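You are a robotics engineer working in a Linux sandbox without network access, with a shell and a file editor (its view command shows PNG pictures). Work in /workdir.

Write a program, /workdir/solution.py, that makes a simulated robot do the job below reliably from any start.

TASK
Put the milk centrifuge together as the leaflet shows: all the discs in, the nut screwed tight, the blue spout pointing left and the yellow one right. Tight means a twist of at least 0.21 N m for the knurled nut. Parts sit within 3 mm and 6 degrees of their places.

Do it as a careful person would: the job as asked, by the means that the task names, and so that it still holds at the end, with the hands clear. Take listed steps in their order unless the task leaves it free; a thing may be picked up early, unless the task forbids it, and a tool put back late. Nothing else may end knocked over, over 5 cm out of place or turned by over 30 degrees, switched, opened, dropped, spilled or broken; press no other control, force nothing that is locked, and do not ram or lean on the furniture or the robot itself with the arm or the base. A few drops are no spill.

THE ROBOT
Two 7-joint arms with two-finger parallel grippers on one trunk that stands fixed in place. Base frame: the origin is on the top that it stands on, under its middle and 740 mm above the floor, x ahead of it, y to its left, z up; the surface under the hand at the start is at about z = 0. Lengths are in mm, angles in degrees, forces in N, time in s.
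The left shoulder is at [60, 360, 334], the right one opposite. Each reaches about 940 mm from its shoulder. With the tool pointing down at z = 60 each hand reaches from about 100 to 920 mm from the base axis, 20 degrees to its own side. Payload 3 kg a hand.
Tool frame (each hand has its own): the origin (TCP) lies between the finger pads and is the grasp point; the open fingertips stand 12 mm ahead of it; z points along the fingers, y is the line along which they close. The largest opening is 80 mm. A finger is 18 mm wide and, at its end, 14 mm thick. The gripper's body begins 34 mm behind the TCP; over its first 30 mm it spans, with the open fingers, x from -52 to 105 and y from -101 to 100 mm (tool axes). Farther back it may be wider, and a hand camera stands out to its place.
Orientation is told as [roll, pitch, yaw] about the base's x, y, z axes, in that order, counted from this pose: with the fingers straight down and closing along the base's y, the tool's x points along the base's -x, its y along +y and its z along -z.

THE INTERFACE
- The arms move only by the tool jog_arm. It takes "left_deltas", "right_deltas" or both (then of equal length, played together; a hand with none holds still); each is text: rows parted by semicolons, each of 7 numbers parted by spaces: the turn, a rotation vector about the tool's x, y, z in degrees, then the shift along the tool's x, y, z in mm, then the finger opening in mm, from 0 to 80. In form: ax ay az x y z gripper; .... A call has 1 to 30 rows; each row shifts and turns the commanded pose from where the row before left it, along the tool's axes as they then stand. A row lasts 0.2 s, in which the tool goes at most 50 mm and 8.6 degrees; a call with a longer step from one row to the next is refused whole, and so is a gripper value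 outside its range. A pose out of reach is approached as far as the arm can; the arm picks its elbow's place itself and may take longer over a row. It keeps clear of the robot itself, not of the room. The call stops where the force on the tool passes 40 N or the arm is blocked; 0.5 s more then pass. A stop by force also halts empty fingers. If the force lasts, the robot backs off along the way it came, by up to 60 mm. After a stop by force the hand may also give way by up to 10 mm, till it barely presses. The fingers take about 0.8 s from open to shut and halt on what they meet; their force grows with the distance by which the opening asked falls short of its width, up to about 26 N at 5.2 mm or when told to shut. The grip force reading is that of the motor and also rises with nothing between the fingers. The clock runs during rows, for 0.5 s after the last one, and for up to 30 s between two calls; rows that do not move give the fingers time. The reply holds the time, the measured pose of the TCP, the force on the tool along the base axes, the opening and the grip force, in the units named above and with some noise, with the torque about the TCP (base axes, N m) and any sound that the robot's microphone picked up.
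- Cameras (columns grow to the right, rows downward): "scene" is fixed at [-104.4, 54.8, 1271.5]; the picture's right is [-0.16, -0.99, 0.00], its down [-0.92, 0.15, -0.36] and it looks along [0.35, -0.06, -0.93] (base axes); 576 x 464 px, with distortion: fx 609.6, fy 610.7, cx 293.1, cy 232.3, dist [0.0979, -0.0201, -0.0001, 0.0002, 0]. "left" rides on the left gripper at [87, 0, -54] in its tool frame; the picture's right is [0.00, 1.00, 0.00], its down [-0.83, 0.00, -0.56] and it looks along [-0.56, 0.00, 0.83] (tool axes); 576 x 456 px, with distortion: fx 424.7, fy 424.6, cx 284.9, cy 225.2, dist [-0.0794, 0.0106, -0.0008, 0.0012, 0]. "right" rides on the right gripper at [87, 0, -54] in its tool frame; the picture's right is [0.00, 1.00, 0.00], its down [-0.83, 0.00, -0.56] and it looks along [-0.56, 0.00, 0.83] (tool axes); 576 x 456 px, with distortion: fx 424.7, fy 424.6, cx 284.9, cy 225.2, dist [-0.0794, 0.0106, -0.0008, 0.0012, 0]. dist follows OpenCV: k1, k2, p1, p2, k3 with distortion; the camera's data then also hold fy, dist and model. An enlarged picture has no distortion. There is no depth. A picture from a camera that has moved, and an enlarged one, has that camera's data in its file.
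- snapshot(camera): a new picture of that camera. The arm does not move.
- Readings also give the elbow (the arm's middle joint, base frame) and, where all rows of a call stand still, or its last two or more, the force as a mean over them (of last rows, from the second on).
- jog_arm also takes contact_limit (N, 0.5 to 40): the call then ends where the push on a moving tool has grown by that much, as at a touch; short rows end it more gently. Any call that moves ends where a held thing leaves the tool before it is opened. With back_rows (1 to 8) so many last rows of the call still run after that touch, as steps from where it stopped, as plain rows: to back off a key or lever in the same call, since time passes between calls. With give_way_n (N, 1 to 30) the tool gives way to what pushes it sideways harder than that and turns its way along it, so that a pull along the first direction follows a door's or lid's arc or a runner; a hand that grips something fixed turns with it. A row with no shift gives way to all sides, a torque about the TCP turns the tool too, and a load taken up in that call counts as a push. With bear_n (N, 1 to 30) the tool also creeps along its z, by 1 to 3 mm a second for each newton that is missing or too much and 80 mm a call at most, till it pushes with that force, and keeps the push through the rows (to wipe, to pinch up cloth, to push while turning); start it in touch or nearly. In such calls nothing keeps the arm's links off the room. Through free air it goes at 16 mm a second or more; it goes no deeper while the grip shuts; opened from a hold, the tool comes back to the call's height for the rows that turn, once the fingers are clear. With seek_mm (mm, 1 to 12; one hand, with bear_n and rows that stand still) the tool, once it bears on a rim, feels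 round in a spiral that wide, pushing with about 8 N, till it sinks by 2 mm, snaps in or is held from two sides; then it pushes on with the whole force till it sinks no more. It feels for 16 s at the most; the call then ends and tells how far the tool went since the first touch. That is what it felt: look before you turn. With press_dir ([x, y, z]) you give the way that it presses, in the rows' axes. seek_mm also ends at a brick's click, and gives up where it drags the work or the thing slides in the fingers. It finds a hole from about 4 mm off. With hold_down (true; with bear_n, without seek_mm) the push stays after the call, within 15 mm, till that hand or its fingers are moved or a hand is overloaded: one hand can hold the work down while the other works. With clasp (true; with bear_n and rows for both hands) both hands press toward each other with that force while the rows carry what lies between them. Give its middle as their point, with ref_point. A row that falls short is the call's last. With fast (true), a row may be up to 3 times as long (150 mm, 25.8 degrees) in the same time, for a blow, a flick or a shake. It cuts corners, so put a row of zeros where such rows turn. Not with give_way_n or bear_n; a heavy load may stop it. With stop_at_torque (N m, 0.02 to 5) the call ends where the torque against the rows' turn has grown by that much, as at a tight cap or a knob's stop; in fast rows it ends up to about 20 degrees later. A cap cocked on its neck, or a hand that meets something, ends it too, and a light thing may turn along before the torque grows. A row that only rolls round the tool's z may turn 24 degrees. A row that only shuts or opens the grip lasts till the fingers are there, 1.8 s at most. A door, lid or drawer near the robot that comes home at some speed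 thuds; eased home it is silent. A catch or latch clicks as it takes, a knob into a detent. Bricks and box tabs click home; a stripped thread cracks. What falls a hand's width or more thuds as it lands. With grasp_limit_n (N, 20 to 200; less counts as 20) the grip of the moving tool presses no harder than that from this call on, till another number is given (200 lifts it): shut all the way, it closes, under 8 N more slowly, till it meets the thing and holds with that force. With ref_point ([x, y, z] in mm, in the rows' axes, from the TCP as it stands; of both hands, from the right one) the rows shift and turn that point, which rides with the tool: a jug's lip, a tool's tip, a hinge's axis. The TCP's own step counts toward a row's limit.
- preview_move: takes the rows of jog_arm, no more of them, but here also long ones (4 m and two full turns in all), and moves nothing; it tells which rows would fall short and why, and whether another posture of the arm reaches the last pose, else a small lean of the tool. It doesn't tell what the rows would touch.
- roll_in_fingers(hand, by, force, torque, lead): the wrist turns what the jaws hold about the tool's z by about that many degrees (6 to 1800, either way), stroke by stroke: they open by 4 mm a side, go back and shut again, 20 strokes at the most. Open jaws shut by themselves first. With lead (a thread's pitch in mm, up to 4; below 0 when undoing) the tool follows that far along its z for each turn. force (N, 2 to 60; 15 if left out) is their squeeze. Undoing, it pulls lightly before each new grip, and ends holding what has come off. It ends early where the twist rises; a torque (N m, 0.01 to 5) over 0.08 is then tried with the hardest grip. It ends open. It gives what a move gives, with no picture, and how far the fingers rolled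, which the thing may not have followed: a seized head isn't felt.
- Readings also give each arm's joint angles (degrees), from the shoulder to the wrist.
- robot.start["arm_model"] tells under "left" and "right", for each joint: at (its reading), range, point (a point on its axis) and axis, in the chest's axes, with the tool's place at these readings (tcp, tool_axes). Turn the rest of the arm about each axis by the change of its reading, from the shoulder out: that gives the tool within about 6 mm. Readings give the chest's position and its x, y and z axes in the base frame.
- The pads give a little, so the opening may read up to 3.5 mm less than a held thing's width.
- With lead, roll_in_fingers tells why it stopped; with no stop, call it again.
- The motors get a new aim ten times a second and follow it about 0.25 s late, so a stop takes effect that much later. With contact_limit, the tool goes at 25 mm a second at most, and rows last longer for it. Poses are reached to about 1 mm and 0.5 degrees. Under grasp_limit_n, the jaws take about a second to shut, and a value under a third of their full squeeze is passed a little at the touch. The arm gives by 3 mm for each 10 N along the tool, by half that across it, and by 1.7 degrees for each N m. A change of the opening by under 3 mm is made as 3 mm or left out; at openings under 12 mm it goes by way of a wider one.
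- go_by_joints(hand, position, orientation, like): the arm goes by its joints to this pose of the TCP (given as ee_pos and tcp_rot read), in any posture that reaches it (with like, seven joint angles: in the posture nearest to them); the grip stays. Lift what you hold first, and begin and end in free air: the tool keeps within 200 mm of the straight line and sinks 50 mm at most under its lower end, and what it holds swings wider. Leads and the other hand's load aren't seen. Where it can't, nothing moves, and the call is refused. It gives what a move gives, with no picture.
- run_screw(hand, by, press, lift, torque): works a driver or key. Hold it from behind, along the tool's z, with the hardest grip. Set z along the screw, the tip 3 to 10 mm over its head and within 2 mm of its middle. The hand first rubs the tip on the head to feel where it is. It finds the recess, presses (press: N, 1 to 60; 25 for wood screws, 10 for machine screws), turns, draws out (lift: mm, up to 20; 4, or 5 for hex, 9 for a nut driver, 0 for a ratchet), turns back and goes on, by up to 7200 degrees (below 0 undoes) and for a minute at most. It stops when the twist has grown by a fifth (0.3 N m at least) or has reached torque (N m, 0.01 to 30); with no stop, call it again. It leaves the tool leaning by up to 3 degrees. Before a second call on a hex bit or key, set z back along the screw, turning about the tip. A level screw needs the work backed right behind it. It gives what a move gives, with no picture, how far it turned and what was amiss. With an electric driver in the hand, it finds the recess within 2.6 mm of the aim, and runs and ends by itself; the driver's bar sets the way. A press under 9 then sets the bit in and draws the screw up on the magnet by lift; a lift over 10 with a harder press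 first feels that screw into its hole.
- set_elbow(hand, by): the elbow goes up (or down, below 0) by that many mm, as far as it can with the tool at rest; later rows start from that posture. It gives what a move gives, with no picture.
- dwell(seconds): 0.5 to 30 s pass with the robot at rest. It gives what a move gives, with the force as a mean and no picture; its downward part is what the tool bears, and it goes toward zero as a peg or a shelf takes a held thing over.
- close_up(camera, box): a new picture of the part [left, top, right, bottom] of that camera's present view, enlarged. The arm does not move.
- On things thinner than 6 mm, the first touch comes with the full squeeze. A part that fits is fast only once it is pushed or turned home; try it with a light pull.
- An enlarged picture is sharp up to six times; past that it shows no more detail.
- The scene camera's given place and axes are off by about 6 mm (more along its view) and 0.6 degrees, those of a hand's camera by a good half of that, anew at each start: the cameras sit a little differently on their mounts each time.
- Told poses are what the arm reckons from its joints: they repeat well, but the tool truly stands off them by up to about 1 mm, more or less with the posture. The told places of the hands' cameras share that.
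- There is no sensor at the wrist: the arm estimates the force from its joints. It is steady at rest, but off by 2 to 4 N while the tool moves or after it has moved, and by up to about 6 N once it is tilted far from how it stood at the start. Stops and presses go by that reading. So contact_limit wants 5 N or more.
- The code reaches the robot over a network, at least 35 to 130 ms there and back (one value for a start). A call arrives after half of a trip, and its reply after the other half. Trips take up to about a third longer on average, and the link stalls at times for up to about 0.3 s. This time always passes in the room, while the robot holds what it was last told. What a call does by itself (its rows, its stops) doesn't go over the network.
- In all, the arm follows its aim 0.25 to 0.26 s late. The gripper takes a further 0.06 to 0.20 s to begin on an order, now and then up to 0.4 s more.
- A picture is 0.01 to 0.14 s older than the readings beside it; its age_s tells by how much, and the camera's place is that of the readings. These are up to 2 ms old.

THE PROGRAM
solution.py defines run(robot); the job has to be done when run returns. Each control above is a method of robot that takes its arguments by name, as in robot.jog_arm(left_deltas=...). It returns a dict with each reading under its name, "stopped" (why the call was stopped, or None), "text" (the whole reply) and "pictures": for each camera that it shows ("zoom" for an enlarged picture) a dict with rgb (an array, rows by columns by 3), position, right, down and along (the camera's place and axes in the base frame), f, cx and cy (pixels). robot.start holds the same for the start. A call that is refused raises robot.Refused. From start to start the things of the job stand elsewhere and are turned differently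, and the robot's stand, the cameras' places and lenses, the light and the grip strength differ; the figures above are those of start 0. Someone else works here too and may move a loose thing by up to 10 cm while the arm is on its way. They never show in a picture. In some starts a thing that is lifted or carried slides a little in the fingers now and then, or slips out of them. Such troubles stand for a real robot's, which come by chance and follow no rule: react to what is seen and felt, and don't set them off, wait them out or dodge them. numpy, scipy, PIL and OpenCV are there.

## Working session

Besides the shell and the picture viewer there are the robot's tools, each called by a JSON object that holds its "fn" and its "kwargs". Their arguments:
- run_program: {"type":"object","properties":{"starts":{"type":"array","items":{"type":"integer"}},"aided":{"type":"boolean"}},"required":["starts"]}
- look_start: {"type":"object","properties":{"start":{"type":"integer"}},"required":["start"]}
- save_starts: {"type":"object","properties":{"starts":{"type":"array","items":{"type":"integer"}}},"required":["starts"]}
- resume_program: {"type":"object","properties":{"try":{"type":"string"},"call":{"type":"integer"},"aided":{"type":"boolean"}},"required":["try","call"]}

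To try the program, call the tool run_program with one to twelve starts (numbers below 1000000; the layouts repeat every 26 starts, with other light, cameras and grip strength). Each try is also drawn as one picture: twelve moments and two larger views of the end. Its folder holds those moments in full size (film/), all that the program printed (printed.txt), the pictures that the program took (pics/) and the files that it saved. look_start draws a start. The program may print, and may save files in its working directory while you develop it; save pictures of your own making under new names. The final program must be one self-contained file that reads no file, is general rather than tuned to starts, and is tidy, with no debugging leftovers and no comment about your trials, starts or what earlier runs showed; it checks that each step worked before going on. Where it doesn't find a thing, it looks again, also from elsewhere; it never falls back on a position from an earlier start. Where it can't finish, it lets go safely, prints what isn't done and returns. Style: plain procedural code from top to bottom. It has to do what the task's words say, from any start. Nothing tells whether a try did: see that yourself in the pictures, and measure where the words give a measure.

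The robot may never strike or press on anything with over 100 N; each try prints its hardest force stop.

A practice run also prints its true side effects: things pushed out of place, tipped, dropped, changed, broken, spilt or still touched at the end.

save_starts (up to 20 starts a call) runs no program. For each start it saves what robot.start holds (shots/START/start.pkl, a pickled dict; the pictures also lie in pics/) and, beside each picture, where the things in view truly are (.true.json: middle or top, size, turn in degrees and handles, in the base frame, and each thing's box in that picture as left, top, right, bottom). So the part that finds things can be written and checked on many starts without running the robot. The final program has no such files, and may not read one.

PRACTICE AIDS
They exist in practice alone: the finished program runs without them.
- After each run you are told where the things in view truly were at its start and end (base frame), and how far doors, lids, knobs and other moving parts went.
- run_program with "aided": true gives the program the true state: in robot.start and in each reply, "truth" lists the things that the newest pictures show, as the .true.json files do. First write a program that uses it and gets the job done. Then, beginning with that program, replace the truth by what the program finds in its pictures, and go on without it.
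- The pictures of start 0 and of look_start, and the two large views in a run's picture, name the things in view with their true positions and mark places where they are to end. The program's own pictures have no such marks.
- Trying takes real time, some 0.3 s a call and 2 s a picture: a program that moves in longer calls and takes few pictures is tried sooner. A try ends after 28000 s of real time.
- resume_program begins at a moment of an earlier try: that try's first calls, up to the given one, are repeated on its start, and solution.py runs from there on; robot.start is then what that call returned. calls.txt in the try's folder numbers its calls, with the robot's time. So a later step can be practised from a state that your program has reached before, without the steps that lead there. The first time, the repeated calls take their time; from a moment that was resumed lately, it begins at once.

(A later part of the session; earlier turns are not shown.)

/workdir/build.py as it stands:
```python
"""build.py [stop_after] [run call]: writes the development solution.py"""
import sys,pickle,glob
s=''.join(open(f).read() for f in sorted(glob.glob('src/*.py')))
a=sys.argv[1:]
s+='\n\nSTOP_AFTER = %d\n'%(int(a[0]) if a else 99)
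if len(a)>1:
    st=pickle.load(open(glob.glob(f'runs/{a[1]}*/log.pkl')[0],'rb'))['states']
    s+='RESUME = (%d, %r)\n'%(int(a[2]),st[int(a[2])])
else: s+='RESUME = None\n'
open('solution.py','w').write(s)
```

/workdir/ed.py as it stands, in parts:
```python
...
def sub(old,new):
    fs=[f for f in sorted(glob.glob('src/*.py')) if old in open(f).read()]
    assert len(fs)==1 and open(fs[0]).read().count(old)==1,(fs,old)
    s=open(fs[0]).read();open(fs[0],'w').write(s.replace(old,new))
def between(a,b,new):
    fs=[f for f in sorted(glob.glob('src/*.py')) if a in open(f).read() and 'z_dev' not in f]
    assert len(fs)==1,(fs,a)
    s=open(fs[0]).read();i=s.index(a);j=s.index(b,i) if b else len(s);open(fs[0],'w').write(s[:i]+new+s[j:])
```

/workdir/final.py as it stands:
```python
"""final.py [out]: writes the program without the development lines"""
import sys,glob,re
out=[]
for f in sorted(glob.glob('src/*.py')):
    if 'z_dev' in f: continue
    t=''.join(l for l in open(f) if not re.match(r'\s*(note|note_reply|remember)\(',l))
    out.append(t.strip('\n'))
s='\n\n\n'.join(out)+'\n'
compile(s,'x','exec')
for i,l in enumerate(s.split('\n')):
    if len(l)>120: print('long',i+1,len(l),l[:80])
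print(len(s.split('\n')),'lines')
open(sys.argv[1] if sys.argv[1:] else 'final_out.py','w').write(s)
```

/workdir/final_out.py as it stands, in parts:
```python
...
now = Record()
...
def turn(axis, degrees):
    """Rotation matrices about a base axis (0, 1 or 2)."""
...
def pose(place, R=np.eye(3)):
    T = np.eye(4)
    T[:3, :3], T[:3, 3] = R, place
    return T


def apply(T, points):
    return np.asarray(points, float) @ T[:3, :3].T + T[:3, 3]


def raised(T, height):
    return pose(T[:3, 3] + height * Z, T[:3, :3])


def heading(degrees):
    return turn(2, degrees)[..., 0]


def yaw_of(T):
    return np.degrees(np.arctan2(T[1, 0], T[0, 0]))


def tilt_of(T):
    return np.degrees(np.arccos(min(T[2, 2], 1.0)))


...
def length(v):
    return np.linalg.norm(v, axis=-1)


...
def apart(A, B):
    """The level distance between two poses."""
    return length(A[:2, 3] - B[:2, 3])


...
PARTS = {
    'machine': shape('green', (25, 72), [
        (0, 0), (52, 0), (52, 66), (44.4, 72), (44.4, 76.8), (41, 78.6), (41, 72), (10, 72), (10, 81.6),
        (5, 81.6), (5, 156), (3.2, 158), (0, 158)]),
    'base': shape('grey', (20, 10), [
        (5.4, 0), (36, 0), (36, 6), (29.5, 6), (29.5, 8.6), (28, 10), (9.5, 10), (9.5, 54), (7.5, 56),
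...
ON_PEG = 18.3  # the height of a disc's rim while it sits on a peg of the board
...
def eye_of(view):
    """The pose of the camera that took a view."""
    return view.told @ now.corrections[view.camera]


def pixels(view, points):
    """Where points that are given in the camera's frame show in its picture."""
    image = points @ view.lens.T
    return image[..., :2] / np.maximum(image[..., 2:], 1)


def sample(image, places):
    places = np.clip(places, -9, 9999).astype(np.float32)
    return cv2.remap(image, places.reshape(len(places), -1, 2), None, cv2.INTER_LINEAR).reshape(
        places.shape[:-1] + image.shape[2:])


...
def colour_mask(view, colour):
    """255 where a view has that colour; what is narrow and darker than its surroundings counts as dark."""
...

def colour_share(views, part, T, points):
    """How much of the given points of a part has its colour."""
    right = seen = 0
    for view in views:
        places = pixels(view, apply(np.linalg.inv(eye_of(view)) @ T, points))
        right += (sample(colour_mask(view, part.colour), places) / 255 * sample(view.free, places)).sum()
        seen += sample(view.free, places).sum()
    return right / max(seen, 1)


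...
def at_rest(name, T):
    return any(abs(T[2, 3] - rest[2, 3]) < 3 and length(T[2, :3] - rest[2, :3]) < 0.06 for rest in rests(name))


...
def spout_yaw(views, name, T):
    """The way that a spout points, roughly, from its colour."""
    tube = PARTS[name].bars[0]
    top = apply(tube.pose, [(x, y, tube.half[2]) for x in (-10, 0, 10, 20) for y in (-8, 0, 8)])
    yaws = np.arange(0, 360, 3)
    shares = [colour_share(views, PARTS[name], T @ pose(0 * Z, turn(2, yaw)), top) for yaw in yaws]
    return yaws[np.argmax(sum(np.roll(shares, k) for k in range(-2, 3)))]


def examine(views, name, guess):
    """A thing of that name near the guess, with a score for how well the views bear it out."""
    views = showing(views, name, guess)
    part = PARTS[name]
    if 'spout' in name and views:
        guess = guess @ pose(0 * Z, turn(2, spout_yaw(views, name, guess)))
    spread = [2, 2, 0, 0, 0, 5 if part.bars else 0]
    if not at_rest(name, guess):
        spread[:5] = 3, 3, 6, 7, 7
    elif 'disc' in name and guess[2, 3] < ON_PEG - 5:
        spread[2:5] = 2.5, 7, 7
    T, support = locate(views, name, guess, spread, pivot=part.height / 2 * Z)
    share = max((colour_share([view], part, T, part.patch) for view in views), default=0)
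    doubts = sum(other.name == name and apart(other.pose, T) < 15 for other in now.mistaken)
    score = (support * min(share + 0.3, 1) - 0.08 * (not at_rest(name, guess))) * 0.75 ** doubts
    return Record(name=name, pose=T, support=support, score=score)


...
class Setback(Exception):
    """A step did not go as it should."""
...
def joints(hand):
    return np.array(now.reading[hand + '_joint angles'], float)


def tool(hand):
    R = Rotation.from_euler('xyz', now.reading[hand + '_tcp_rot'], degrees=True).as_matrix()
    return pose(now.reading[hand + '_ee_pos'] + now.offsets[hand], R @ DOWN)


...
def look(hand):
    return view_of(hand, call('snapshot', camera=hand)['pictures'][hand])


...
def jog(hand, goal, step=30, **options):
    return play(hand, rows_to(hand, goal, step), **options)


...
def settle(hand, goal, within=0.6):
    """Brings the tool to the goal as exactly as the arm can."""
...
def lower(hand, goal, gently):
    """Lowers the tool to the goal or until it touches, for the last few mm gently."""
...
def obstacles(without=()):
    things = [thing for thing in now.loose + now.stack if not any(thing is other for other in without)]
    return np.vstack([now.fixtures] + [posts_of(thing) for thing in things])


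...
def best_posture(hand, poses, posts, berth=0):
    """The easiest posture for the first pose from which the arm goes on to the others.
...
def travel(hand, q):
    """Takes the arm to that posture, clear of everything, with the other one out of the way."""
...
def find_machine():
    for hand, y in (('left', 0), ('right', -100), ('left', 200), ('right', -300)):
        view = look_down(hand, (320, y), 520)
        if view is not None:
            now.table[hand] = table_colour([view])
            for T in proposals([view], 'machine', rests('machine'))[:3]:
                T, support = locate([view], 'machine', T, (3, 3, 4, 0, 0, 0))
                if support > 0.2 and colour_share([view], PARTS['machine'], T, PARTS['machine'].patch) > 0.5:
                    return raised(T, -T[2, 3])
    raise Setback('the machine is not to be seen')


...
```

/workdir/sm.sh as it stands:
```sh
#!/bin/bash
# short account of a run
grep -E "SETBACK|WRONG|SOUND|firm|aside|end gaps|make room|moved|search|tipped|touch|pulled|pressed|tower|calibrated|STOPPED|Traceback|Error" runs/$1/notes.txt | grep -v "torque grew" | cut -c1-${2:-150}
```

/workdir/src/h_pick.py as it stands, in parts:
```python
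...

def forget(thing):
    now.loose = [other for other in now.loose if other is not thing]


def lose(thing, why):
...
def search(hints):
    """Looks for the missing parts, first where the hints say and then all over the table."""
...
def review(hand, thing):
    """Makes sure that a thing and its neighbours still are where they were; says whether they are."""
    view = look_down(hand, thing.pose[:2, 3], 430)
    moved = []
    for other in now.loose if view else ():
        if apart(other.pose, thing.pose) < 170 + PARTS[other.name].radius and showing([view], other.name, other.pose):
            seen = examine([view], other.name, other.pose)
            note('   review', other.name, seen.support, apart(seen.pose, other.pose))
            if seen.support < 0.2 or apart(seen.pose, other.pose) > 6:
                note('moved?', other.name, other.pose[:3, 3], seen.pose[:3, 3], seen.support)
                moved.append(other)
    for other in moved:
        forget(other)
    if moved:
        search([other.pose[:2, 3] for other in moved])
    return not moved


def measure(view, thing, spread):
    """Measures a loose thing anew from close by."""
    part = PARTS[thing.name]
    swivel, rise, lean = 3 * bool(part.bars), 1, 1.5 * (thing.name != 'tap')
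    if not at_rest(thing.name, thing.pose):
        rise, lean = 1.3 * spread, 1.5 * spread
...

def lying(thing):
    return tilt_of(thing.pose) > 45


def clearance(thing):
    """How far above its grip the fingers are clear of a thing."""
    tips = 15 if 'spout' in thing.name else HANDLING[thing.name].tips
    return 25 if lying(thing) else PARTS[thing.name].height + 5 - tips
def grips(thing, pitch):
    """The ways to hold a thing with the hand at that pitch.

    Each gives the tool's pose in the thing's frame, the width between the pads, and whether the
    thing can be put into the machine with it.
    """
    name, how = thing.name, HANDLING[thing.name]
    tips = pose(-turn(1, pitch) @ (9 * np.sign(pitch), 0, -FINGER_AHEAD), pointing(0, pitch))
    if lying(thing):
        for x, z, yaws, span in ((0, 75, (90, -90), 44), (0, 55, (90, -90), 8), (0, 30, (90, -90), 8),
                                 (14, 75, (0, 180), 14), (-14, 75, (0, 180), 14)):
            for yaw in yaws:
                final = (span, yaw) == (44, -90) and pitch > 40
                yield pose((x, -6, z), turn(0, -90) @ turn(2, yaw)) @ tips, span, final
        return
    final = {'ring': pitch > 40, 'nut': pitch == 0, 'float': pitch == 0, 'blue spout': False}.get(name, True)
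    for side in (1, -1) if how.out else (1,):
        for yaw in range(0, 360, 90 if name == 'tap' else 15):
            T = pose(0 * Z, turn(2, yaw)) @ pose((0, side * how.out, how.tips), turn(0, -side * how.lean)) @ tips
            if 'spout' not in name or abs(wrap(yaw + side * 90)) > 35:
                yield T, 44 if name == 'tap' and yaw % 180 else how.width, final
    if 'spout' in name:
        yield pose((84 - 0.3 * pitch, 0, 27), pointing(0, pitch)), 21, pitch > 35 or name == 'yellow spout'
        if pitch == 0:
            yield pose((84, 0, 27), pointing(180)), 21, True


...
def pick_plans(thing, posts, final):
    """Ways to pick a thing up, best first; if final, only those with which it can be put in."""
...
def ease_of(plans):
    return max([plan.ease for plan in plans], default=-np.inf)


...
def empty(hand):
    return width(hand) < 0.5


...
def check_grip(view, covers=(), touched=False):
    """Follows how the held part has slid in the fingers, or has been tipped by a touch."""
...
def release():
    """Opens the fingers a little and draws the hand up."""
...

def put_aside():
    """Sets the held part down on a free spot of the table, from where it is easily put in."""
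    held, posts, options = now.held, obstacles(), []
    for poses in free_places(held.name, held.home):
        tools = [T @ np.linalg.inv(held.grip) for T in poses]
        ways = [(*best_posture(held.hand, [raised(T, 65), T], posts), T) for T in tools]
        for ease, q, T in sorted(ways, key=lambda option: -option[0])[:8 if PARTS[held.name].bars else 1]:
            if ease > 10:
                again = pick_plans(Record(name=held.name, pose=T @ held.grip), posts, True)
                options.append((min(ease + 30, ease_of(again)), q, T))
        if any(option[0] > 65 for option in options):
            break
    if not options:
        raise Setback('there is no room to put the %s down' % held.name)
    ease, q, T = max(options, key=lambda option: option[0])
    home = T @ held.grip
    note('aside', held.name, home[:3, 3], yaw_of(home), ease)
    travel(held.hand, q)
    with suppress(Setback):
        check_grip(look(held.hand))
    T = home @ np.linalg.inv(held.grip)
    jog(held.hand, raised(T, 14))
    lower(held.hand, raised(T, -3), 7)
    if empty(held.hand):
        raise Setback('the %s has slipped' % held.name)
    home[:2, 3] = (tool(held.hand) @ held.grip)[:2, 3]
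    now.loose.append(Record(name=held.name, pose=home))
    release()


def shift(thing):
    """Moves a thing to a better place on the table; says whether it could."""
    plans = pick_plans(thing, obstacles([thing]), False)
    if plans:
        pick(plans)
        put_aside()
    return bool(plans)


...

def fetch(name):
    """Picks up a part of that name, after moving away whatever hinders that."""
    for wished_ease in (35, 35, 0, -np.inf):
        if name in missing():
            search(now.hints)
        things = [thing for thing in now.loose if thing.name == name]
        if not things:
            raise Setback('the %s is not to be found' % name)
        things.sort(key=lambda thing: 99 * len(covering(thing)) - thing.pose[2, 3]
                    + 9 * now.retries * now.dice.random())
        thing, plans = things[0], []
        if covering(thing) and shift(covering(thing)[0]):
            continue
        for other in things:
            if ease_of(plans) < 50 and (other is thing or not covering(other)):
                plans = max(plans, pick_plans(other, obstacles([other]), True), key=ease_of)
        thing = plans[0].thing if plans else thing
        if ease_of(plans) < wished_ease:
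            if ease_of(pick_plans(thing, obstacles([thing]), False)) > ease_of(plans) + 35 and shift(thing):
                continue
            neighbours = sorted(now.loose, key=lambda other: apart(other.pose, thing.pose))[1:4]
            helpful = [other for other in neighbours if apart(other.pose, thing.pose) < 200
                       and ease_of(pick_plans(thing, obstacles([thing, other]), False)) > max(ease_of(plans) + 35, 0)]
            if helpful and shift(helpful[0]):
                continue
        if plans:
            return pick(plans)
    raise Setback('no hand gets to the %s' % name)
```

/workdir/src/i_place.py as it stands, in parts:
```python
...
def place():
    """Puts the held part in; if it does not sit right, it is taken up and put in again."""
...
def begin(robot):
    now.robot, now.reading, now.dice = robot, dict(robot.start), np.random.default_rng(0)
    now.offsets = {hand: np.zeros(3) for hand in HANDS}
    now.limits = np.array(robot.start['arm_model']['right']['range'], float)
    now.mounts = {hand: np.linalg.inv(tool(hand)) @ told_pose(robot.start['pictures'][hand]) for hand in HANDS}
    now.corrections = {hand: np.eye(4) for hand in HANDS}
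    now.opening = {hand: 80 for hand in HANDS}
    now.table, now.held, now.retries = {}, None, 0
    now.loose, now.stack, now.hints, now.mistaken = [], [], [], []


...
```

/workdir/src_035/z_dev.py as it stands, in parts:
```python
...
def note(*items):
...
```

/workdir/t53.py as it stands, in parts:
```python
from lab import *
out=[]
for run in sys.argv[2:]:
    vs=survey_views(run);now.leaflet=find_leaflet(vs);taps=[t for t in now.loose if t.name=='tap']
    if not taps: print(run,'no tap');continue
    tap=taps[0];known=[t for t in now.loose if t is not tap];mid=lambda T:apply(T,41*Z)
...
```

View /workdir/v/s.png

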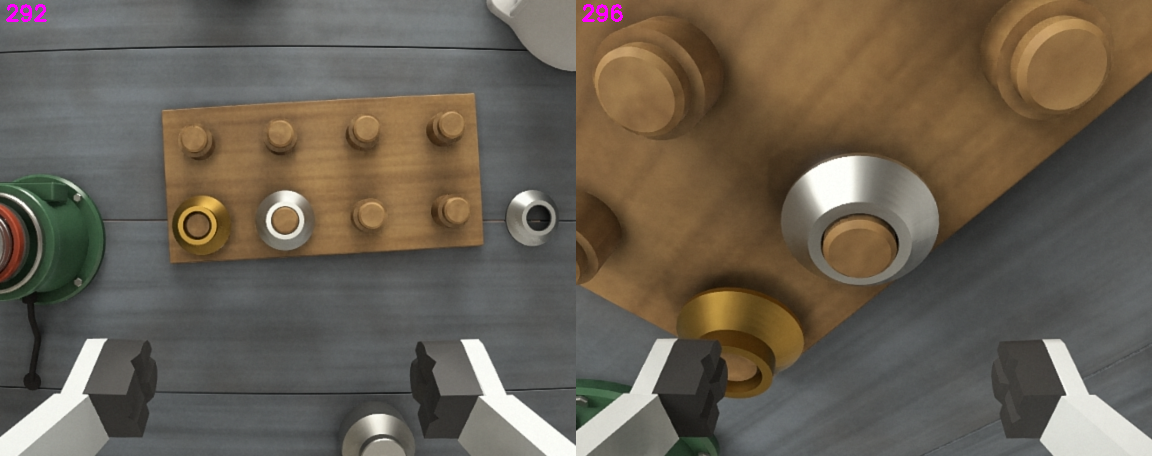

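```bash
cd /workdir; cp -r src src_036b; cat > e60.py <<'E'
from ed import *
sub('''def lying(thing):
    return tilt_of(thing.pose) > 45
''','''def lying(thing):
    return tilt_of(thing.pose) > 45


def on_peg(name, T):
    return name == 'disc' and T[2, 3] > ON_PEG / 2 and at_rest(name, T)
''')
sub('''    final = {'ring': pitch > 40, 'nut': pitch == 0, 'float': pitch == 0, 'blue spout': False}.get(name, True)
''','''    final = {'ring': pitch > 40, 'nut': pitch == 0, 'float': pitch == 0, 'blue spout': False}.get(name, True)
    height = how.tips - 2 * on_peg(name, thing.pose)
''')
sub("pose((0, side * how.out, how.tips), turn(0","pose((0, side * how.out, height), turn(0")
sub('''    forget(thing)
    if jog(hand, raised(tool(hand), 22), 4)''','''    forget(thing)
    if on_peg(thing.name, now.held.home):
        now.pegs.append(now.held.home)
    if jog(hand, raised(tool(hand), 22), 4)''')
between('def put_aside():','def shift(thing):','''def free_pegs(name, home):
    """The same for a disc on the pegs that have been cleared, nearest first."""
    pegs = [T for T in now.pegs if name == 'disc' and all(apart(T, other.pose) > 55 for other in now.loose)]
    return [[pose([*T[:2, 3], ON_PEG], turn(2, yaw)) for yaw in range(0, 360, 30)]
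            for T in sorted(pegs, key=lambda T: apart(T, home))]


def put_down(places):
    """Sets the held part down at a place from which it is easily put in; says whether there is one."""
    held, posts, options = now.held, obstacles(), []
    for poses in places(held.name, held.home):
        tools = [T @ np.linalg.inv(held.grip) for T in poses]
        ways = [(*best_posture(held.hand, [raised(T, 65), T], posts), T) for T in tools]
        ways = sorted((option for option in ways if option[0] > 10),
                      key=lambda option: 0.1 * np.abs(option[1] - joints(held.hand)).sum() - option[0])
        for ease, q, T in ways[:8 if PARTS[held.name].bars else 1]:
            again = pick_plans(Record(name=held.name, pose=T @ held.grip), posts, True)
            options.append((min(ease + 30, ease_of(again)), q, T))
        if any(option[0] > 65 for option in options):
            break
    if not options:
        return False
    ease, q, T = max(options, key=lambda option: option[0])
    home = T @ held.grip
    note('aside', held.name, home[:3, 3], yaw_of(home), ease, q - joints(held.hand))
    travel(held.hand, q)
    with suppress(Setback):
        check_grip(look(held.hand))
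    T = home @ np.linalg.inv(held.grip)
    with suppress(Setback):
        settle(held.hand, raised(T, 14), 1)
    lower(held.hand, raised(T, -3), 7)
    if empty(held.hand):
        raise Setback('the %s has slipped' % held.name)
    home[:2, 3] = (tool(held.hand) @ held.grip)[:2, 3]
    now.loose.append(Record(name=held.name, pose=home))
    release()
    return True


def put_aside():
    if not put_down(free_pegs) and not put_down(free_places):
        raise Setback('there is no room to put the %s down' % now.held.name)


''')
sub('''        fetch(name)
        place()
''','''        fetch(name)
        # On the table only the very fingertips get at a disc's rim; on a peg they take it firmly.
        if not on_peg(name, now.held.home) and put_down(free_pegs):
            fetch(name)
        place()
''')
sub("now.loose, now.stack, now.hints, now.mistaken = [], [], [], []","now.loose, now.stack, now.pegs, now.hints, now.mistaken = [], [], [], [], []")
sub('''        search([other.pose[:2, 3] for other in moved])
    return not moved
''','''        search([other.pose[:2, 3] for other in moved])
    for other in moved:
        again = [new for new in now.loose if new.name == other.name and length((new.pose - other.pose)[:3, 3]) < 5]
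        if not again:
            return False
        forget(again[0])
        now.loose.append(other)
    return True
''')
E
python3 e60.py; cat ed.py; grep -n "def put_aside" -B3 -A8 src/h_pick.py; grep -n "def shift" src/h_pick.py; cat /tmp/bash_jobs.1000/03d40dd1b73c/rc
```

```text
import glob
def sub(old,new):
    fs=[f for f in sorted(glob.glob('src/*.py')) if old in open(f).read()]
    assert len(fs)==1 and open(fs[0]).read().count(old)==1,(fs,old)
    s=open(fs[0]).read();open(fs[0],'w').write(s.replace(old,new))
def between(a,b,new):
    fs=[f for f in sorted(glob.glob('src/*.py')) if a in open(f).read() and 'z_dev' not in f]
    assert len(fs)==1,(fs,a)
    s=open(fs[0]).read();i=s.index(a);j=s.index(b,i) if b else len(s);open(fs[0],'w').write(s[:i]+new+s[j:])
354-    return True
355-
356-
357:def put_aside():
358-    if not put_down(free_pegs) and not put_down(free_places):
359-        raise Setback('there is no room to put the %s down' % now.held.name)
360-
361-
362-def shift(thing):
363-    """Moves a thing to a better place on the table; says whether it could."""
364-    plans = pick_plans(thing, obstacles([thing]), False)
365-    if plans:
362:def shift(thing):
0
```

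```bash
cd /workdir; cat /tmp/bash_jobs.1000/03d40dd1b73c/stdout; cat /tmp/bash_jobs.1000/03d40dd1b73c/stderr
```

```text
multi True lying True 1
 true [0.23 0.23 0.23 0.23 0.23] false lying [0. 0. 0.] false standing [0.14 0.14 0.14]
  bonus 1 wins 1 false wins 0
  bonus 1.25 wins 1 false wins 0
  bonus 1.4 wins 1 false wins 0
  bonus 1.6 wins 1 false wins 0
multi True lying False 24
 true [0.28 0.33 0.37 0.44 0.54] false lying [0.   0.07 0.21] false standing [0.19 0.27 0.28]
  bonus 1 wins 24 false wins 0
  bonus 1.25 wins 24 false wins 0
  bonus 1.4 wins 24 false wins 0
  bonus 1.6 wins 24 false wins 0
multi False lying True 4
 true [0.23 0.23 0.24 0.26 0.35] false lying [0. 0. 0.] false standing [0.2  0.23 0.23]
  bonus 1 wins 4 false wins 0
  bonus 1.25 wins 4 false wins 0
  bonus 1.4 wins 4 false wins 0
  bonus 1.6 wins 4 false wins 0
multi False lying False 65
 true [0.   0.   0.4  0.51 0.64] false lying [0.   0.16 0.24] false standing [0.24 0.31 0.35]
  bonus 1 wins 55 false wins 7
  bonus 1.25 wins 55 false wins 7
  bonus 1.4 wins 55 false wins 7
  bonus 1.6 wins 55 false wins 7
unseen 137 [[0.   0.16 0.18 0.23]
 [0.22 0.3  0.34 0.38]]
from lab import *
run='036_start64';L=log_of(run);W={e['call']:e['width'] for e in L['views']}
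load_state(run,max(k for k in L['states'] if k<=822));th=[t for t in now.loose if t.name=='tap'][0]
ims=[]
for c in (822,824,846,830):
    v=view_at(run,c,W[c]);print(c,v.faint,now.table)
    e=examine([v],'tap',th.pose);print(e.support,e.score,colour_share([v],PARTS['tap'],e.pose,PARTS['tap'].patch))
    a=overlay(v,[('tap',e.pose)],3,420) if c!=830 else cv2.resize(overlay(v,[('tap',th.pose)],1),(420,420))
    ims.append(a)
    s=np.sqrt(v.slopes[...,0]+v.slopes[...,2]);v.rgb=np.dstack([255*s/(s+v.faint)]*3);ims.append(overlay(v,[('tap',e.pose)],3,420) if c!=830 else cv2.resize(overlay(v,[],1),(420,420)))
Image.fromarray(np.vstack([np.hstack(ims[0::2]),np.hstack(ims[1::2])])).save('v/s.png')
```

```bash
cd /workdir; grep -h "tap" runs/036_start64/notes.txt | cut -c1-220 | head -60; echo; grep -h "measured tap.*tilt 9\|measured tap.*tilt 8" -A1 runs/0[23]*/notes.txt | cut -c1-150 | head -30
```

```text
38|56|310 found [('ring', 580.0, 295.0, 0.0, 0.62), ('disc', 381.0, 213.0, 18.0, 0.57), ('disc', 299.0, 49.0, 18.0, 0.56), ('disc', 381.0, 132.0, 17.0, 0.55), ('disc', 381.0, 49.0, 16.0, 0.53), ('disc', 299.0, -33.0, 18.
102|165|500    review tap 0.36 1.31
200|283|693    review tap 0.30 1.14
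260|352|798    review tap 0.24 0.42
359|477|1051    review tap 0.25 3.13
380|509|1084    review tap 0.24 3.42
503|689|1435    review tap 0.22 0.48
764|1053|2282 make room tap -inf
766|1060|2289    review tap 0.21 4.64
766|1060|2289 plan tap right [ -1.1  21.2  26.9 136.2  24.7  53.2  31. ] pitch 42 span 8 69.60 14.47
770|1063|2293 measured tap [ 418.1 -124.3   10.1] [-0.9  0.4 -0.8] tilt 93.50 0.40
772|1065|2295 measured tap [ 418.6 -124.1   10. ] [ 0.5  0.2 -0.1] tilt 93.50 0.41
780|1074|2307 in hand tap same 0.36 slid 0.50 [-4.4  0.   5.5] [-0.   6.1 -0.2] 6.80 of 0.51
780|1074|2307 aside tap [ 397.4 -409.5   10.9] -30.00 71.20
784|1081|2319 in hand tap same 0.37 slid 0.62 [-2.1 -0.4  3.1] [-0.   0.1  0.2] 6.80 of 0.51
820|1125|2386 ===== tap
822|1128|2390    review tap 0.20 1.12
822|1128|2390 moved? tap [ 397.7 -409.9   10.9] [ 397.3 -408.9   10.9] 0.20
824|1130|2398 search [ 397.7 -409.9] ['tap'] [('tap', array([ 385.8, -442.1,    0. ]), 0, 0.24)]
824|1130|2398 ===== tap
826|1138|2404    review tap 0.24 1.67
826|1138|2404 plan tap right [ 53.6 -48.4 -81.1 161.8 -66.8  53.5 -29. ] pitch 0 span 14 70.96 92.63
830|1143|2409 measured tap [ 388.3 -441.8    0. ] [2.5 0.3 0. ] tilt 0.00 0.06
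830|1143|2409 SETBACK the tap is not where it was
831|1145|2411 ===== tap
833|1148|2420 search [ 385.8 -442.1] ['tap'] [('tap', array([ 372.7, -441.2,    0. ]), 0, 0.25)]
835|1156|2426    review tap 0.24 2.43
835|1156|2426 plan tap right [-13.6 -15.8  -1.1 169.9  -0.7  25.9  16. ] pitch 0 span 44 62.46 99
839|1160|2430 measured tap [ 372.  -440.8   -0.1] [-0.7  0.3 -0.1] tilt 0.00 0.04
839|1160|2430 SETBACK the tap is not where it was
840|1163|2432 ===== tap
842|1165|2441 search [ 372.7 -441.2] ['tap'] []
844|1173|2453 search [ 502.7 -441.2] ['tap'] []
846|1181|2466 search [ 372.7 -311.2] ['tap'] [('tap', array([ 397.3, -409. ,   10.9]), 94, 0.3)]
848|1189|2472    review tap 0.20 0.70
848|1189|2472 moved? tap [ 397.3 -409.    10.9] [ 397.6 -409.6   10.9] 0.20
850|1191|2480 search [ 397.3 -409. ] ['tap'] []
852|1199|2492 search [ 527.3 -409. ] ['tap'] [('tap', array([ 393.3, -406.5,   10.9]), 94, 0.23)]
852|1199|2492 ===== tap
854|1207|2499    review tap 0.18 0.80
854|1207|2499 moved? tap [ 393.3 -406.5   10.9] [ 393.6 -407.2   10.9] 0.18
856|1208|2506 search [ 393.3 -406.5] ['tap'] []
858|1217|2519 search [ 523.3 -406.5] ['tap'] [('tap', array([ 401.1, -410.8,   10.9]), 94, 0.22)]
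858|1217|2519 ===== tap
860|1225|2525    review tap 0.19 1.10
860|1225|2525 moved? tap [ 401.1 -410.8   10.9] [ 400.  -410.8   10.9] 0.19
862|1226|2532 search [ 401.1 -410.8] ['tap'] [('tap', array([ 381.4, -424.5,    0. ]), 0, 0.29)]
862|1226|2532 ===== tap
864|1234|2538    review tap 0.24 1.90
864|1234|2538 plan tap right [ -7.  -15.   -5.2 169.1  -3.1  25.9  21. ] pitch 0 span 44 65.83 99
868|1238|2541 measured tap [ 379.2 -427.9    0.2] [-2.2 -3.4  0.2] tilt 0.00 0.04
868|1238|2541 SETBACK the tap is not where it was

728|960|1616 measured tap [ 417.6 -124.1    9.9] [-0.8  1.6 -1. ] tilt 93.50 0.39
730|961|1617 measured tap [ 418.2 -124.     8.9] [ 0.6  0.2 -1. ] tilt 93.50 0.45
734|966|1622    lower  -0.31
--
790|1039|1710 measured tap [544.1 127.3  10.2] [ 0.7 -2.3 -0.7] tilt 93.50 0.32
792|1040|1712 measured tap [543.6 126.8   8.4] [-0.5 -0.5 -1.8] tilt 93.50 0.30
795|1044|1715    lower stopped in row 4 (left hand): the force on the tool changed  2.53
--
411|564|680 measured tap [ 419.  -128.4    9.6] [-1.2 -3.1 -1.3] tilt 93.50 0.49
413|565|682 measured tap [ 419.5 -128.2    9. ] [ 0.5  0.2 -0.6] tilt 93.50 0.49
416|569|685    lower  0.26
--
431|597|716 measured tap [ 420.1 -148.4   26.5] [ 4.7  1.2 -4.6] tilt 90.13 0.21
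436|607|730 search [ 415.4 -149.7] ['tap'] []
--
770|1063|2293 measured tap [ 418.1 -124.3   10.1] [-0.9  0.4 -0.8] tilt 93.50 0.40
772|1065|2295 measured tap [ 418.6 -124.1   10. ] [ 0.5  0.2 -0.1] tilt 93.50 0.41
775|1069|2299    lower  -0.24
```

```bash
cd /workdir; cat > e61.py <<'E'
from ed import *
sub('''def colour_share(views, part, T, points):
    """How much of the given points of a part has its colour."""
    right = seen = 0
    for view in views:
        places = pixels(view, apply(np.linalg.inv(eye_of(view)) @ T, points))
        right += (sample(colour_mask(view, part.colour), places) / 255 * sample(view.free, places)).sum()''','''def colour_share(views, colour, T, points):
    """How many of these points of a thing with that pose show in that colour, from 0 to 1."""
    right = seen = 0
    for view in views:
        places = pixels(view, apply(np.linalg.inv(eye_of(view)) @ T, points))
        right += (sample(colour_mask(view, colour), places) / 255 * sample(view.free, places)).sum()''')
sub("colour_share(views, PARTS[name], T @","colour_share(views, PARTS[name].colour, T @")
sub("colour_share([view], PARTS['machine'], T, PARTS","colour_share([view], 'green', T, PARTS")
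sub('''    share = max((colour_share([view], part, T, part.patch) for view in views), default=0)
    doubts = sum(other.name == name and apart(other.pose, T) < 15 for other in now.mistaken)
    score = (support * min(share + 0.3, 1) - 0.08 * (not at_rest(name, guess))) * 0.75 ** doubts
''','''    if name == 'tap' and tilt_of(T) > 45:
        support *= 1.3  # on its side, it merges with its shadow
    share = max((colour_share([view], part.colour, T, part.patch) for view in views), default=0)
    doubts = sum(other.name == name and apart(other.pose, T) < 15 for other in now.mistaken)
    score = (support * min(share + 0.3, 1) - 0.08 * (not at_rest(name, guess))) * 0.75 ** doubts
    if name == 'tap' and tilt_of(T) < 45:
        # Upright, it is likely to stand in its block.
        score *= min(0.65 + colour_share(views, 'wood', T, 20 * heading(np.arange(0, 360, 30)) + 10 * Z), 1)
''')
E
python3 e61.py; grep -n "colour_share" src/*.py *.py | grep -v "^solution\|^t[0-9]\|^e[0-9]" | cut -c1-170; python3 build.py; python3 final.py /tmp/f.py; python3 -m pyflakes /tmp/f.py; cat sm.sh; (OMP_NUM_THREADS=1 nohup python3 t53.py /tmp/b.pkl 036_start29 036_start30 036_start32 036_start33 036_start34 036_start39 036_start40 036_start42 036_start44 036_start62 036_start64 036_start71 > /tmp/b.txt 2>&1 &)
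```

```text
src/e_survey.py:62:def colour_share(views, colour, T, points):
src/e_survey.py:122:    shares = [colour_share(views, PARTS[name].colour, T @ pose(0 * Z, turn(2, yaw)), top) for yaw in yaws]
src/e_survey.py:140:    share = max((colour_share([view], part.colour, T, part.patch) for view in views), default=0)
src/e_survey.py:145:        score *= min(0.65 + colour_share(views, 'wood', T, 20 * heading(np.arange(0, 360, 30)) + 10 * Z), 1)
src/g_task.py:27:                if support > 0.2 and colour_share([view], 'green', T, PARTS['machine'].patch) > 0.5:
final_out.py:655:def colour_share(views, part, T, points):
final_out.py:715:    shares = [colour_share(views, PARTS[name], T @ pose(0 * Z, turn(2, yaw)), top) for yaw in yaws]
final_out.py:731:    share = max((colour_share([view], part, T, part.patch) for view in views), default=0)
final_out.py:981:                if support > 0.2 and colour_share([view], PARTS['machine'], T, PARTS['machine'].patch) > 0.5:
1861 lines
#!/bin/bash
# short account of a run
grep -E "SETBACK|WRONG|SOUND|firm|aside|end gaps|make room|moved|search|tipped|touch|pulled|pressed|tower|calibrated|STOPPED|Traceback|Error" runs/$1/notes.txt | grep -v "torque grew" | cut -c1-${2:-150}
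python3.13: No module named pyflakes
```

{"fn": "run_program", "kwargs": {"starts": [55,70,90]}}

```text
start 55: the program ran to its end; ended at 1150 s after 897 calls; force stops 0; side effects: none; picture: runs/037_start55/film.png
truly, at the start (base frame, mm): bowl base middle [510.0, -100.0, 28.0], turned -102.0 degrees; rubber ring middle [560.0, 157.0, 4.0], turned 85.0 degrees; feed cone middle [547.0, 266.0, 24.0], turned 54.0 degrees; cone disc middle [275.0, 387.0, 11.0], turned -179.0 degrees; cone disc middle [248.0, 302.0, 11.0], turned 147.0 degrees; cone disc middle [281.0, 205.0, 25.0], turned -109.0 degrees; cone disc middle [255.0, 127.0, 25.0], turned -109.0 degrees; cone disc middle [411.0, 334.0, 25.0], turned -109.0 degrees; cone disc middle [385.0, 256.0, 25.0], turned -109.0 degrees; cone disc middle [404.0, 125.0, 11.0], turned 84.0 degrees; brass top disc middle [328.0, 23.0, 11.0], turned -132.0 degrees; bowl hood middle [532.0, 39.0, 26.0], turned 88.0 degrees; skim milk spout middle [231.0, -186.0, 26.0], turned 179.0 degrees; cream spout middle [267.0, -348.0, 19.0], turned -160.0 degrees; float chamber middle [443.0, -287.0, 21.0], turned 108.0 degrees; red float middle [159.0, -571.0, 8.0], turned 121.0 degrees
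truly, at the end (base frame, mm): bowl hood middle [310.0, -100.0, 122.0], turned 58.0 degrees; skim milk spout middle [309.0, -73.0, 98.0], turned -90.0 degrees; cream spout middle [311.0, -128.0, 137.0], turned -88.0 degrees; milk bowl middle [310.0, -100.0, 222.0], turned -161.0 degrees; tap plug middle [311.0, -100.0, 237.0], turned 91.0 degrees; knurled nut middle [310.0, -100.0, 155.0], turned -161.0 degrees
missing []
The centrifuge is put together.

start 70: the program ran to its end; ended at 482 s after 241 calls; force stops 2, the hardest at 40 N; side effects: none; picture: runs/037_start70/film.png
truly, at the start (base frame, mm): bowl base middle [518.0, -66.0, 28.0], turned -32.0 degrees; rubber ring middle [608.0, 144.0, 4.0], turned -145.0 degrees; feed cone middle [535.0, -204.0, 24.0], turned 173.0 degrees; cone disc middle [144.0, 215.0, 7.0], turned -105.0 degrees; cone disc middle [169.0, 77.0, 11.0], turned 34.0 degrees; cone disc middle [185.0, -40.0, 12.0], turned -64.0 degrees; cone disc middle [248.0, -126.0, 12.0], turned 78.0 degrees; cone disc middle [300.0, 180.0, 25.0], turned -85.0 degrees; cone disc middle [307.0, 99.0, 25.0], turned -85.0 degrees; cone disc middle [314.0, 17.0, 25.0], turned -85.0 degrees; brass top disc middle [321.0, -65.0, 29.0], turned -85.0 degrees; bowl hood middle [388.0, 314.0, 26.0], turned 88.0 degrees; skim milk spout middle [241.0, -373.0, 26.0], turned -10.0 degrees; cream spout middle [173.0, -637.0, 19.0], turned 61.0 degrees; float chamber middle [432.0, -368.0, 21.0], turned -120.0 degrees; red float middle [573.0, -513.0, 8.0], turned 67.0 degrees
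truly, at the end (base frame, mm): bowl base middle [390.0, -152.0, 21.0], turned -135.0 degrees; rubber ring middle [608.0, 144.0, 4.0], turned -145.0 degrees; feed cone middle [535.0, -204.0, 24.0], turned 173.0 degrees; cone disc middle [144.0, 215.0, 7.0], turned -105.0 degrees; cone disc middle [169.0, 77.0, 11.0], turned 35.0 degrees; cone disc middle [185.0, -40.0, 12.0], turned -64.0 degrees; cone disc middle [251.0, -122.0, 12.0], turned 78.0 degrees; cone disc middle [300.0, 181.0, 25.0], turned -85.0 degrees; cone disc middle [307.0, 99.0, 25.0], turned -85.0 degrees; cone disc middle [314.0, 17.0, 25.0], turned -85.0 degrees; brass top disc middle [321.0, -64.0, 29.0], turned -85.0 degrees; bowl hood middle [388.0, 314.0, 26.0], turned 88.0 degrees; skim milk spout middle [241.0, -373.0, 26.0], turned -10.0 degrees; cream spout middle [173.0, -637.0, 19.0], turned 61.0 degrees; float chamber middle [432.0, -368.0, 21.0], turned -120.0 degrees; red float middle [573.0, -513.0, 8.0], turned 67.0 degrees
missing []
Setback: the fingers have missed the disc.
missing ['disc']
78|138|215 SOUND heard: thud
Setback: the left arm was stopped on its way: stopped (left hand): the held thing left the tool; the commanded pose is now the measured one.
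missing ['base', 'disc']
Setback: the base is not to be found.
missing ['base']
Setback: the base is not to be found.
missing ['base']
Setback: the base is not to be found.
missing ['base']
Setback: the base is not to be found.
missing ['base']
Setback: the base is not to be found.
Not done: base, ring, cone, disc, disc, disc, disc, disc, disc, disc, brass disc, hood, nut, blue spout, yellow spout, chamber, float, tank, tap, pressing the tap home, centring the tank.

start 90: the program ran to its end; ended at 1164 s after 935 calls; force stops 0; side effects: none; picture: runs/037_start90/film.png
truly, at the start (base frame, mm): bowl base middle [499.0, 147.0, 28.0], turned -173.0 degrees; rubber ring middle [580.0, 295.0, 4.0], turned 167.0 degrees; feed cone middle [541.0, -190.0, 24.0], turned 31.0 degrees; cone disc middle [232.0, 214.0, 7.0], turned -92.0 degrees; cone disc middle [206.0, 100.0, 7.0], turned -53.0 degrees; cone disc middle [299.0, 49.0, 25.0], turned -90.0 degrees; cone disc middle [299.0, -33.0, 25.0], turned -90.0 degrees; cone disc middle [381.0, 213.0, 25.0], turned -90.0 degrees; cone disc middle [381.0, 131.0, 25.0], turned -90.0 degrees; cone disc middle [381.0, 49.0, 25.0], turned -90.0 degrees; brass top disc middle [381.0, -33.0, 29.0], turned -90.0 degrees; bowl hood middle [596.0, 168.0, 26.0], turned -3.0 degrees; skim milk spout middle [269.0, -379.0, 26.0], turned 128.0 degrees; cream spout middle [148.0, -546.0, 19.0], turned 177.0 degrees; float chamber middle [480.0, -302.0, 21.0], turned -173.0 degrees; red float middle [487.0, -597.0, 8.0], turned -177.0 degrees
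truly, at the end (base frame, mm): skim milk spout middle [310.0, -173.0, 98.0], turned -90.0 degrees; cream spout middle [310.0, -228.0, 137.0], turned -88.0 degrees; milk bowl middle [310.0, -200.0, 222.0], turned -75.0 degrees; tap plug middle [310.0, -200.0, 237.0], turned 89.0 degrees
missing []
Setback: the disc does not come up.
The centrifuge is put together.
```

```bash
cd /workdir; sed -n 1,75p runs/037_start70/notes.txt | cut -c1-260; cat /tmp/b.txt; ls -la /tmp/b.pkl
```

```text
13|18|17 calibrated left 4 [ 1.8 -1.   2.   0.1  0.3  0.   1.1  0.8] 0.44 [ 310.1 -199.8]
30|41|40 calibrated right 4 [-1.   0.2 -1.2  0.2 -0.2 -0.1  0.1 -0.8] 0.44 [ 310.1 -199.9]
38|54|64 machine yaw 0.00 leaflet [ 613.5 -200.7] 0.11 0.53
38|54|65 wood [271.5  55. ] [157.2 319.6] 5.19
38|54|65 wood [ 546. -400.] [52. 52.] 90.00
38|54|125 found [('disc', 300.0, 180.0, 18.0, 0.66), ('disc', 307.0, 99.0, 17.0, 0.63), ('ring', 607.0, 144.0, 0.0, 0.62), ('disc', 314.0, 17.0, 16.0, 0.62), ('disc', 170.0, 76.0, 3.0, 0.6), ('disc', 145.0, 214.0, -1.0, 0.58), ('disc', 187.0, -40.0, 4.0, 0.49)
38|54|125 ===== base
38|54|138 make room disc 13.10
42|89|165    review disc 0.63 0.46
42|89|165    review disc 0.66 1.24
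42|89|165    review disc 0.67 0.94
42|89|165    review brass disc 0.57 1.07
42|89|165 plan disc left [ 78.4  24.7 -10.5 132.7 -71.8  17.9 -74. ] pitch 32 span 58 34.90 -1.96
49|98|173 measured disc [ 248.4 -125.3    3.6] [-0.6  0.4  0.1] tilt 10.47 0.61
51|99|174 measured disc [ 248.6 -125.2    3.7] [0.3 0.1 0.1] tilt 10.33 0.58
54|103|177    lower stopped in row 5 (left hand): the force on the tool changed  4.87
56|105|179    lower stopped in row 4 (left hand): the force on the tool changed  4.97
56|105|179 down [-0.6 -0.9  5. ] [-2.9, 0.8, -0.2]
57|107|181 STOPPED jog_arm stopped in row 1 (left hand): the force on the tool passed its limit at 40 N (the readings are from after the 
57|107|181 shut 15.40 0.20 [-1.2, -2.0, 2.8]
58|108|184 STOPPED jog_arm stopped in row 1 (left hand): the force on the tool passed its limit at 40 N (the readings are from after the 
58|108|184 SETBACK the fingers have missed the disc
59|110|185 ===== base
62|120|197    review brass disc 0.61 0.22
62|120|197    review base 0.52 0.83
62|120|197    review cone 0.50 1.27
62|120|197 plan base left [ 37.1  30.5   6.  110.5  -4.8  39.2 -89. ] pitch 0 span 19 98.62 73.17
66|126|202 measured base [517.5 -65.8  -1.2] [-0.7 -0.3 -1.2] tilt 0.17 0.55
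66|126|202    level [517.8 -65.6  -0.4] 0.46
68|127|203 measured base [517.5 -65.9  -0.8] [-0.3 -0.4 -0.5] tilt 0.17 0.54
68|127|203    level [517.7 -65.8  -0.5] 0.50
71|131|206    lower  -0.28
71|131|206 down [-0.1  0.7 -0.3] [-0.3, 2.4, -0.8]
72|133|208 shut 18.50 26.90 [0.0, 1.9, -0.6]
73|133|208 gripped [-0.3  0.  47.3] [-0.4  0.5 -0.6] 0.52 free [-0.1 -0.   0.2] [0.1 0.1 0. ] 0.54
76|136|213 in hand base same 0.50 slid 0.50 [-0.1  0.   0. ] [-0.  -0.1 -0. ] 18.50 of 0.54
76|136|213 place base [ 64.7  16.9   1.3 110.9  -0.8  52.1 -99. ] 55.11
78|138|215 STOPPED go_by_joints stopped (left hand): the held thing left the tool; the commanded pose is now the measured one
78|138|215 SOUND heard: thud
78|138|215 SETBACK the left arm was stopped on its way: stopped (left hand): the held thing left the tool; the commanded pose is now the measured one
79|140|217 ===== base
83|149|229 search [ 424.3 -142.9] ['base', 'disc'] [('disc', array([ 249.4, -119.8,   -0. ]), 11, 0.48)]
85|154|234 search [ 554.3 -142.9] ['base'] []
87|157|237 search [424.3 -12.9] ['base'] []
89|160|241 search [ 294.3 -142.9] ['base'] []
91|163|247 search [ 424.3 -272.9] ['base'] []
93|168|252 search [ 250.  -679.8] ['base'] []
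95|172|257 search [ 520.  -679.8] ['base'] []
97|176|262 search [ 250.  -439.8] ['base'] []
99|179|266 search [ 520.  -439.8] ['base'] []
101|182|271 search [ 250.  -199.8] ['base'] []
103|186|275 search [ 520.  -199.8] ['base'] []
106|192|283 search [250.   40.2] ['base'] []
108|196|288 search [520.   40.2] ['base'] []
110|200|293 search [250.  280.2] ['base'] []
112|204|298 search [520.  280.2] ['base'] []
112|204|298 SETBACK the base is not to be found
112|204|298 ===== base
115|218|322 search [ 424.3 -142.9] ['base'] []
117|221|327 search [ 554.3 -142.9] ['base'] []
119|224|331 search [424.3 -12.9] ['base'] []
121|228|336 search [ 294.3 -142.9] ['base'] []
123|231|340 search [ 424.3 -272.9] ['base'] []
125|235|345 search [ 250.  -679.8] ['base'] []
127|239|350 search [ 520.  -679.8] ['base'] []
129|244|357 search [ 250.  -439.8] ['base'] []
131|248|362 search [ 520.  -439.8] ['base'] []
133|251|367 search [ 250.  -199.8] ['base'] []
135|255|371 search [ 520.  -199.8] ['base'] []
138|260|378 search [250.   40.2] ['base'] []
140|264|383 search [520.   40.2] ['base'] []
142|268|388 search [250.  280.2] ['base'] []
144|272|393 search [520.  280.2] ['base'] []
144|272|393 SETBACK the base is not to be found
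144|272|393 ===== base
-rw-r--r-- 1 agent agent 24514 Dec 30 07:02 /tmp/b.pkl
```

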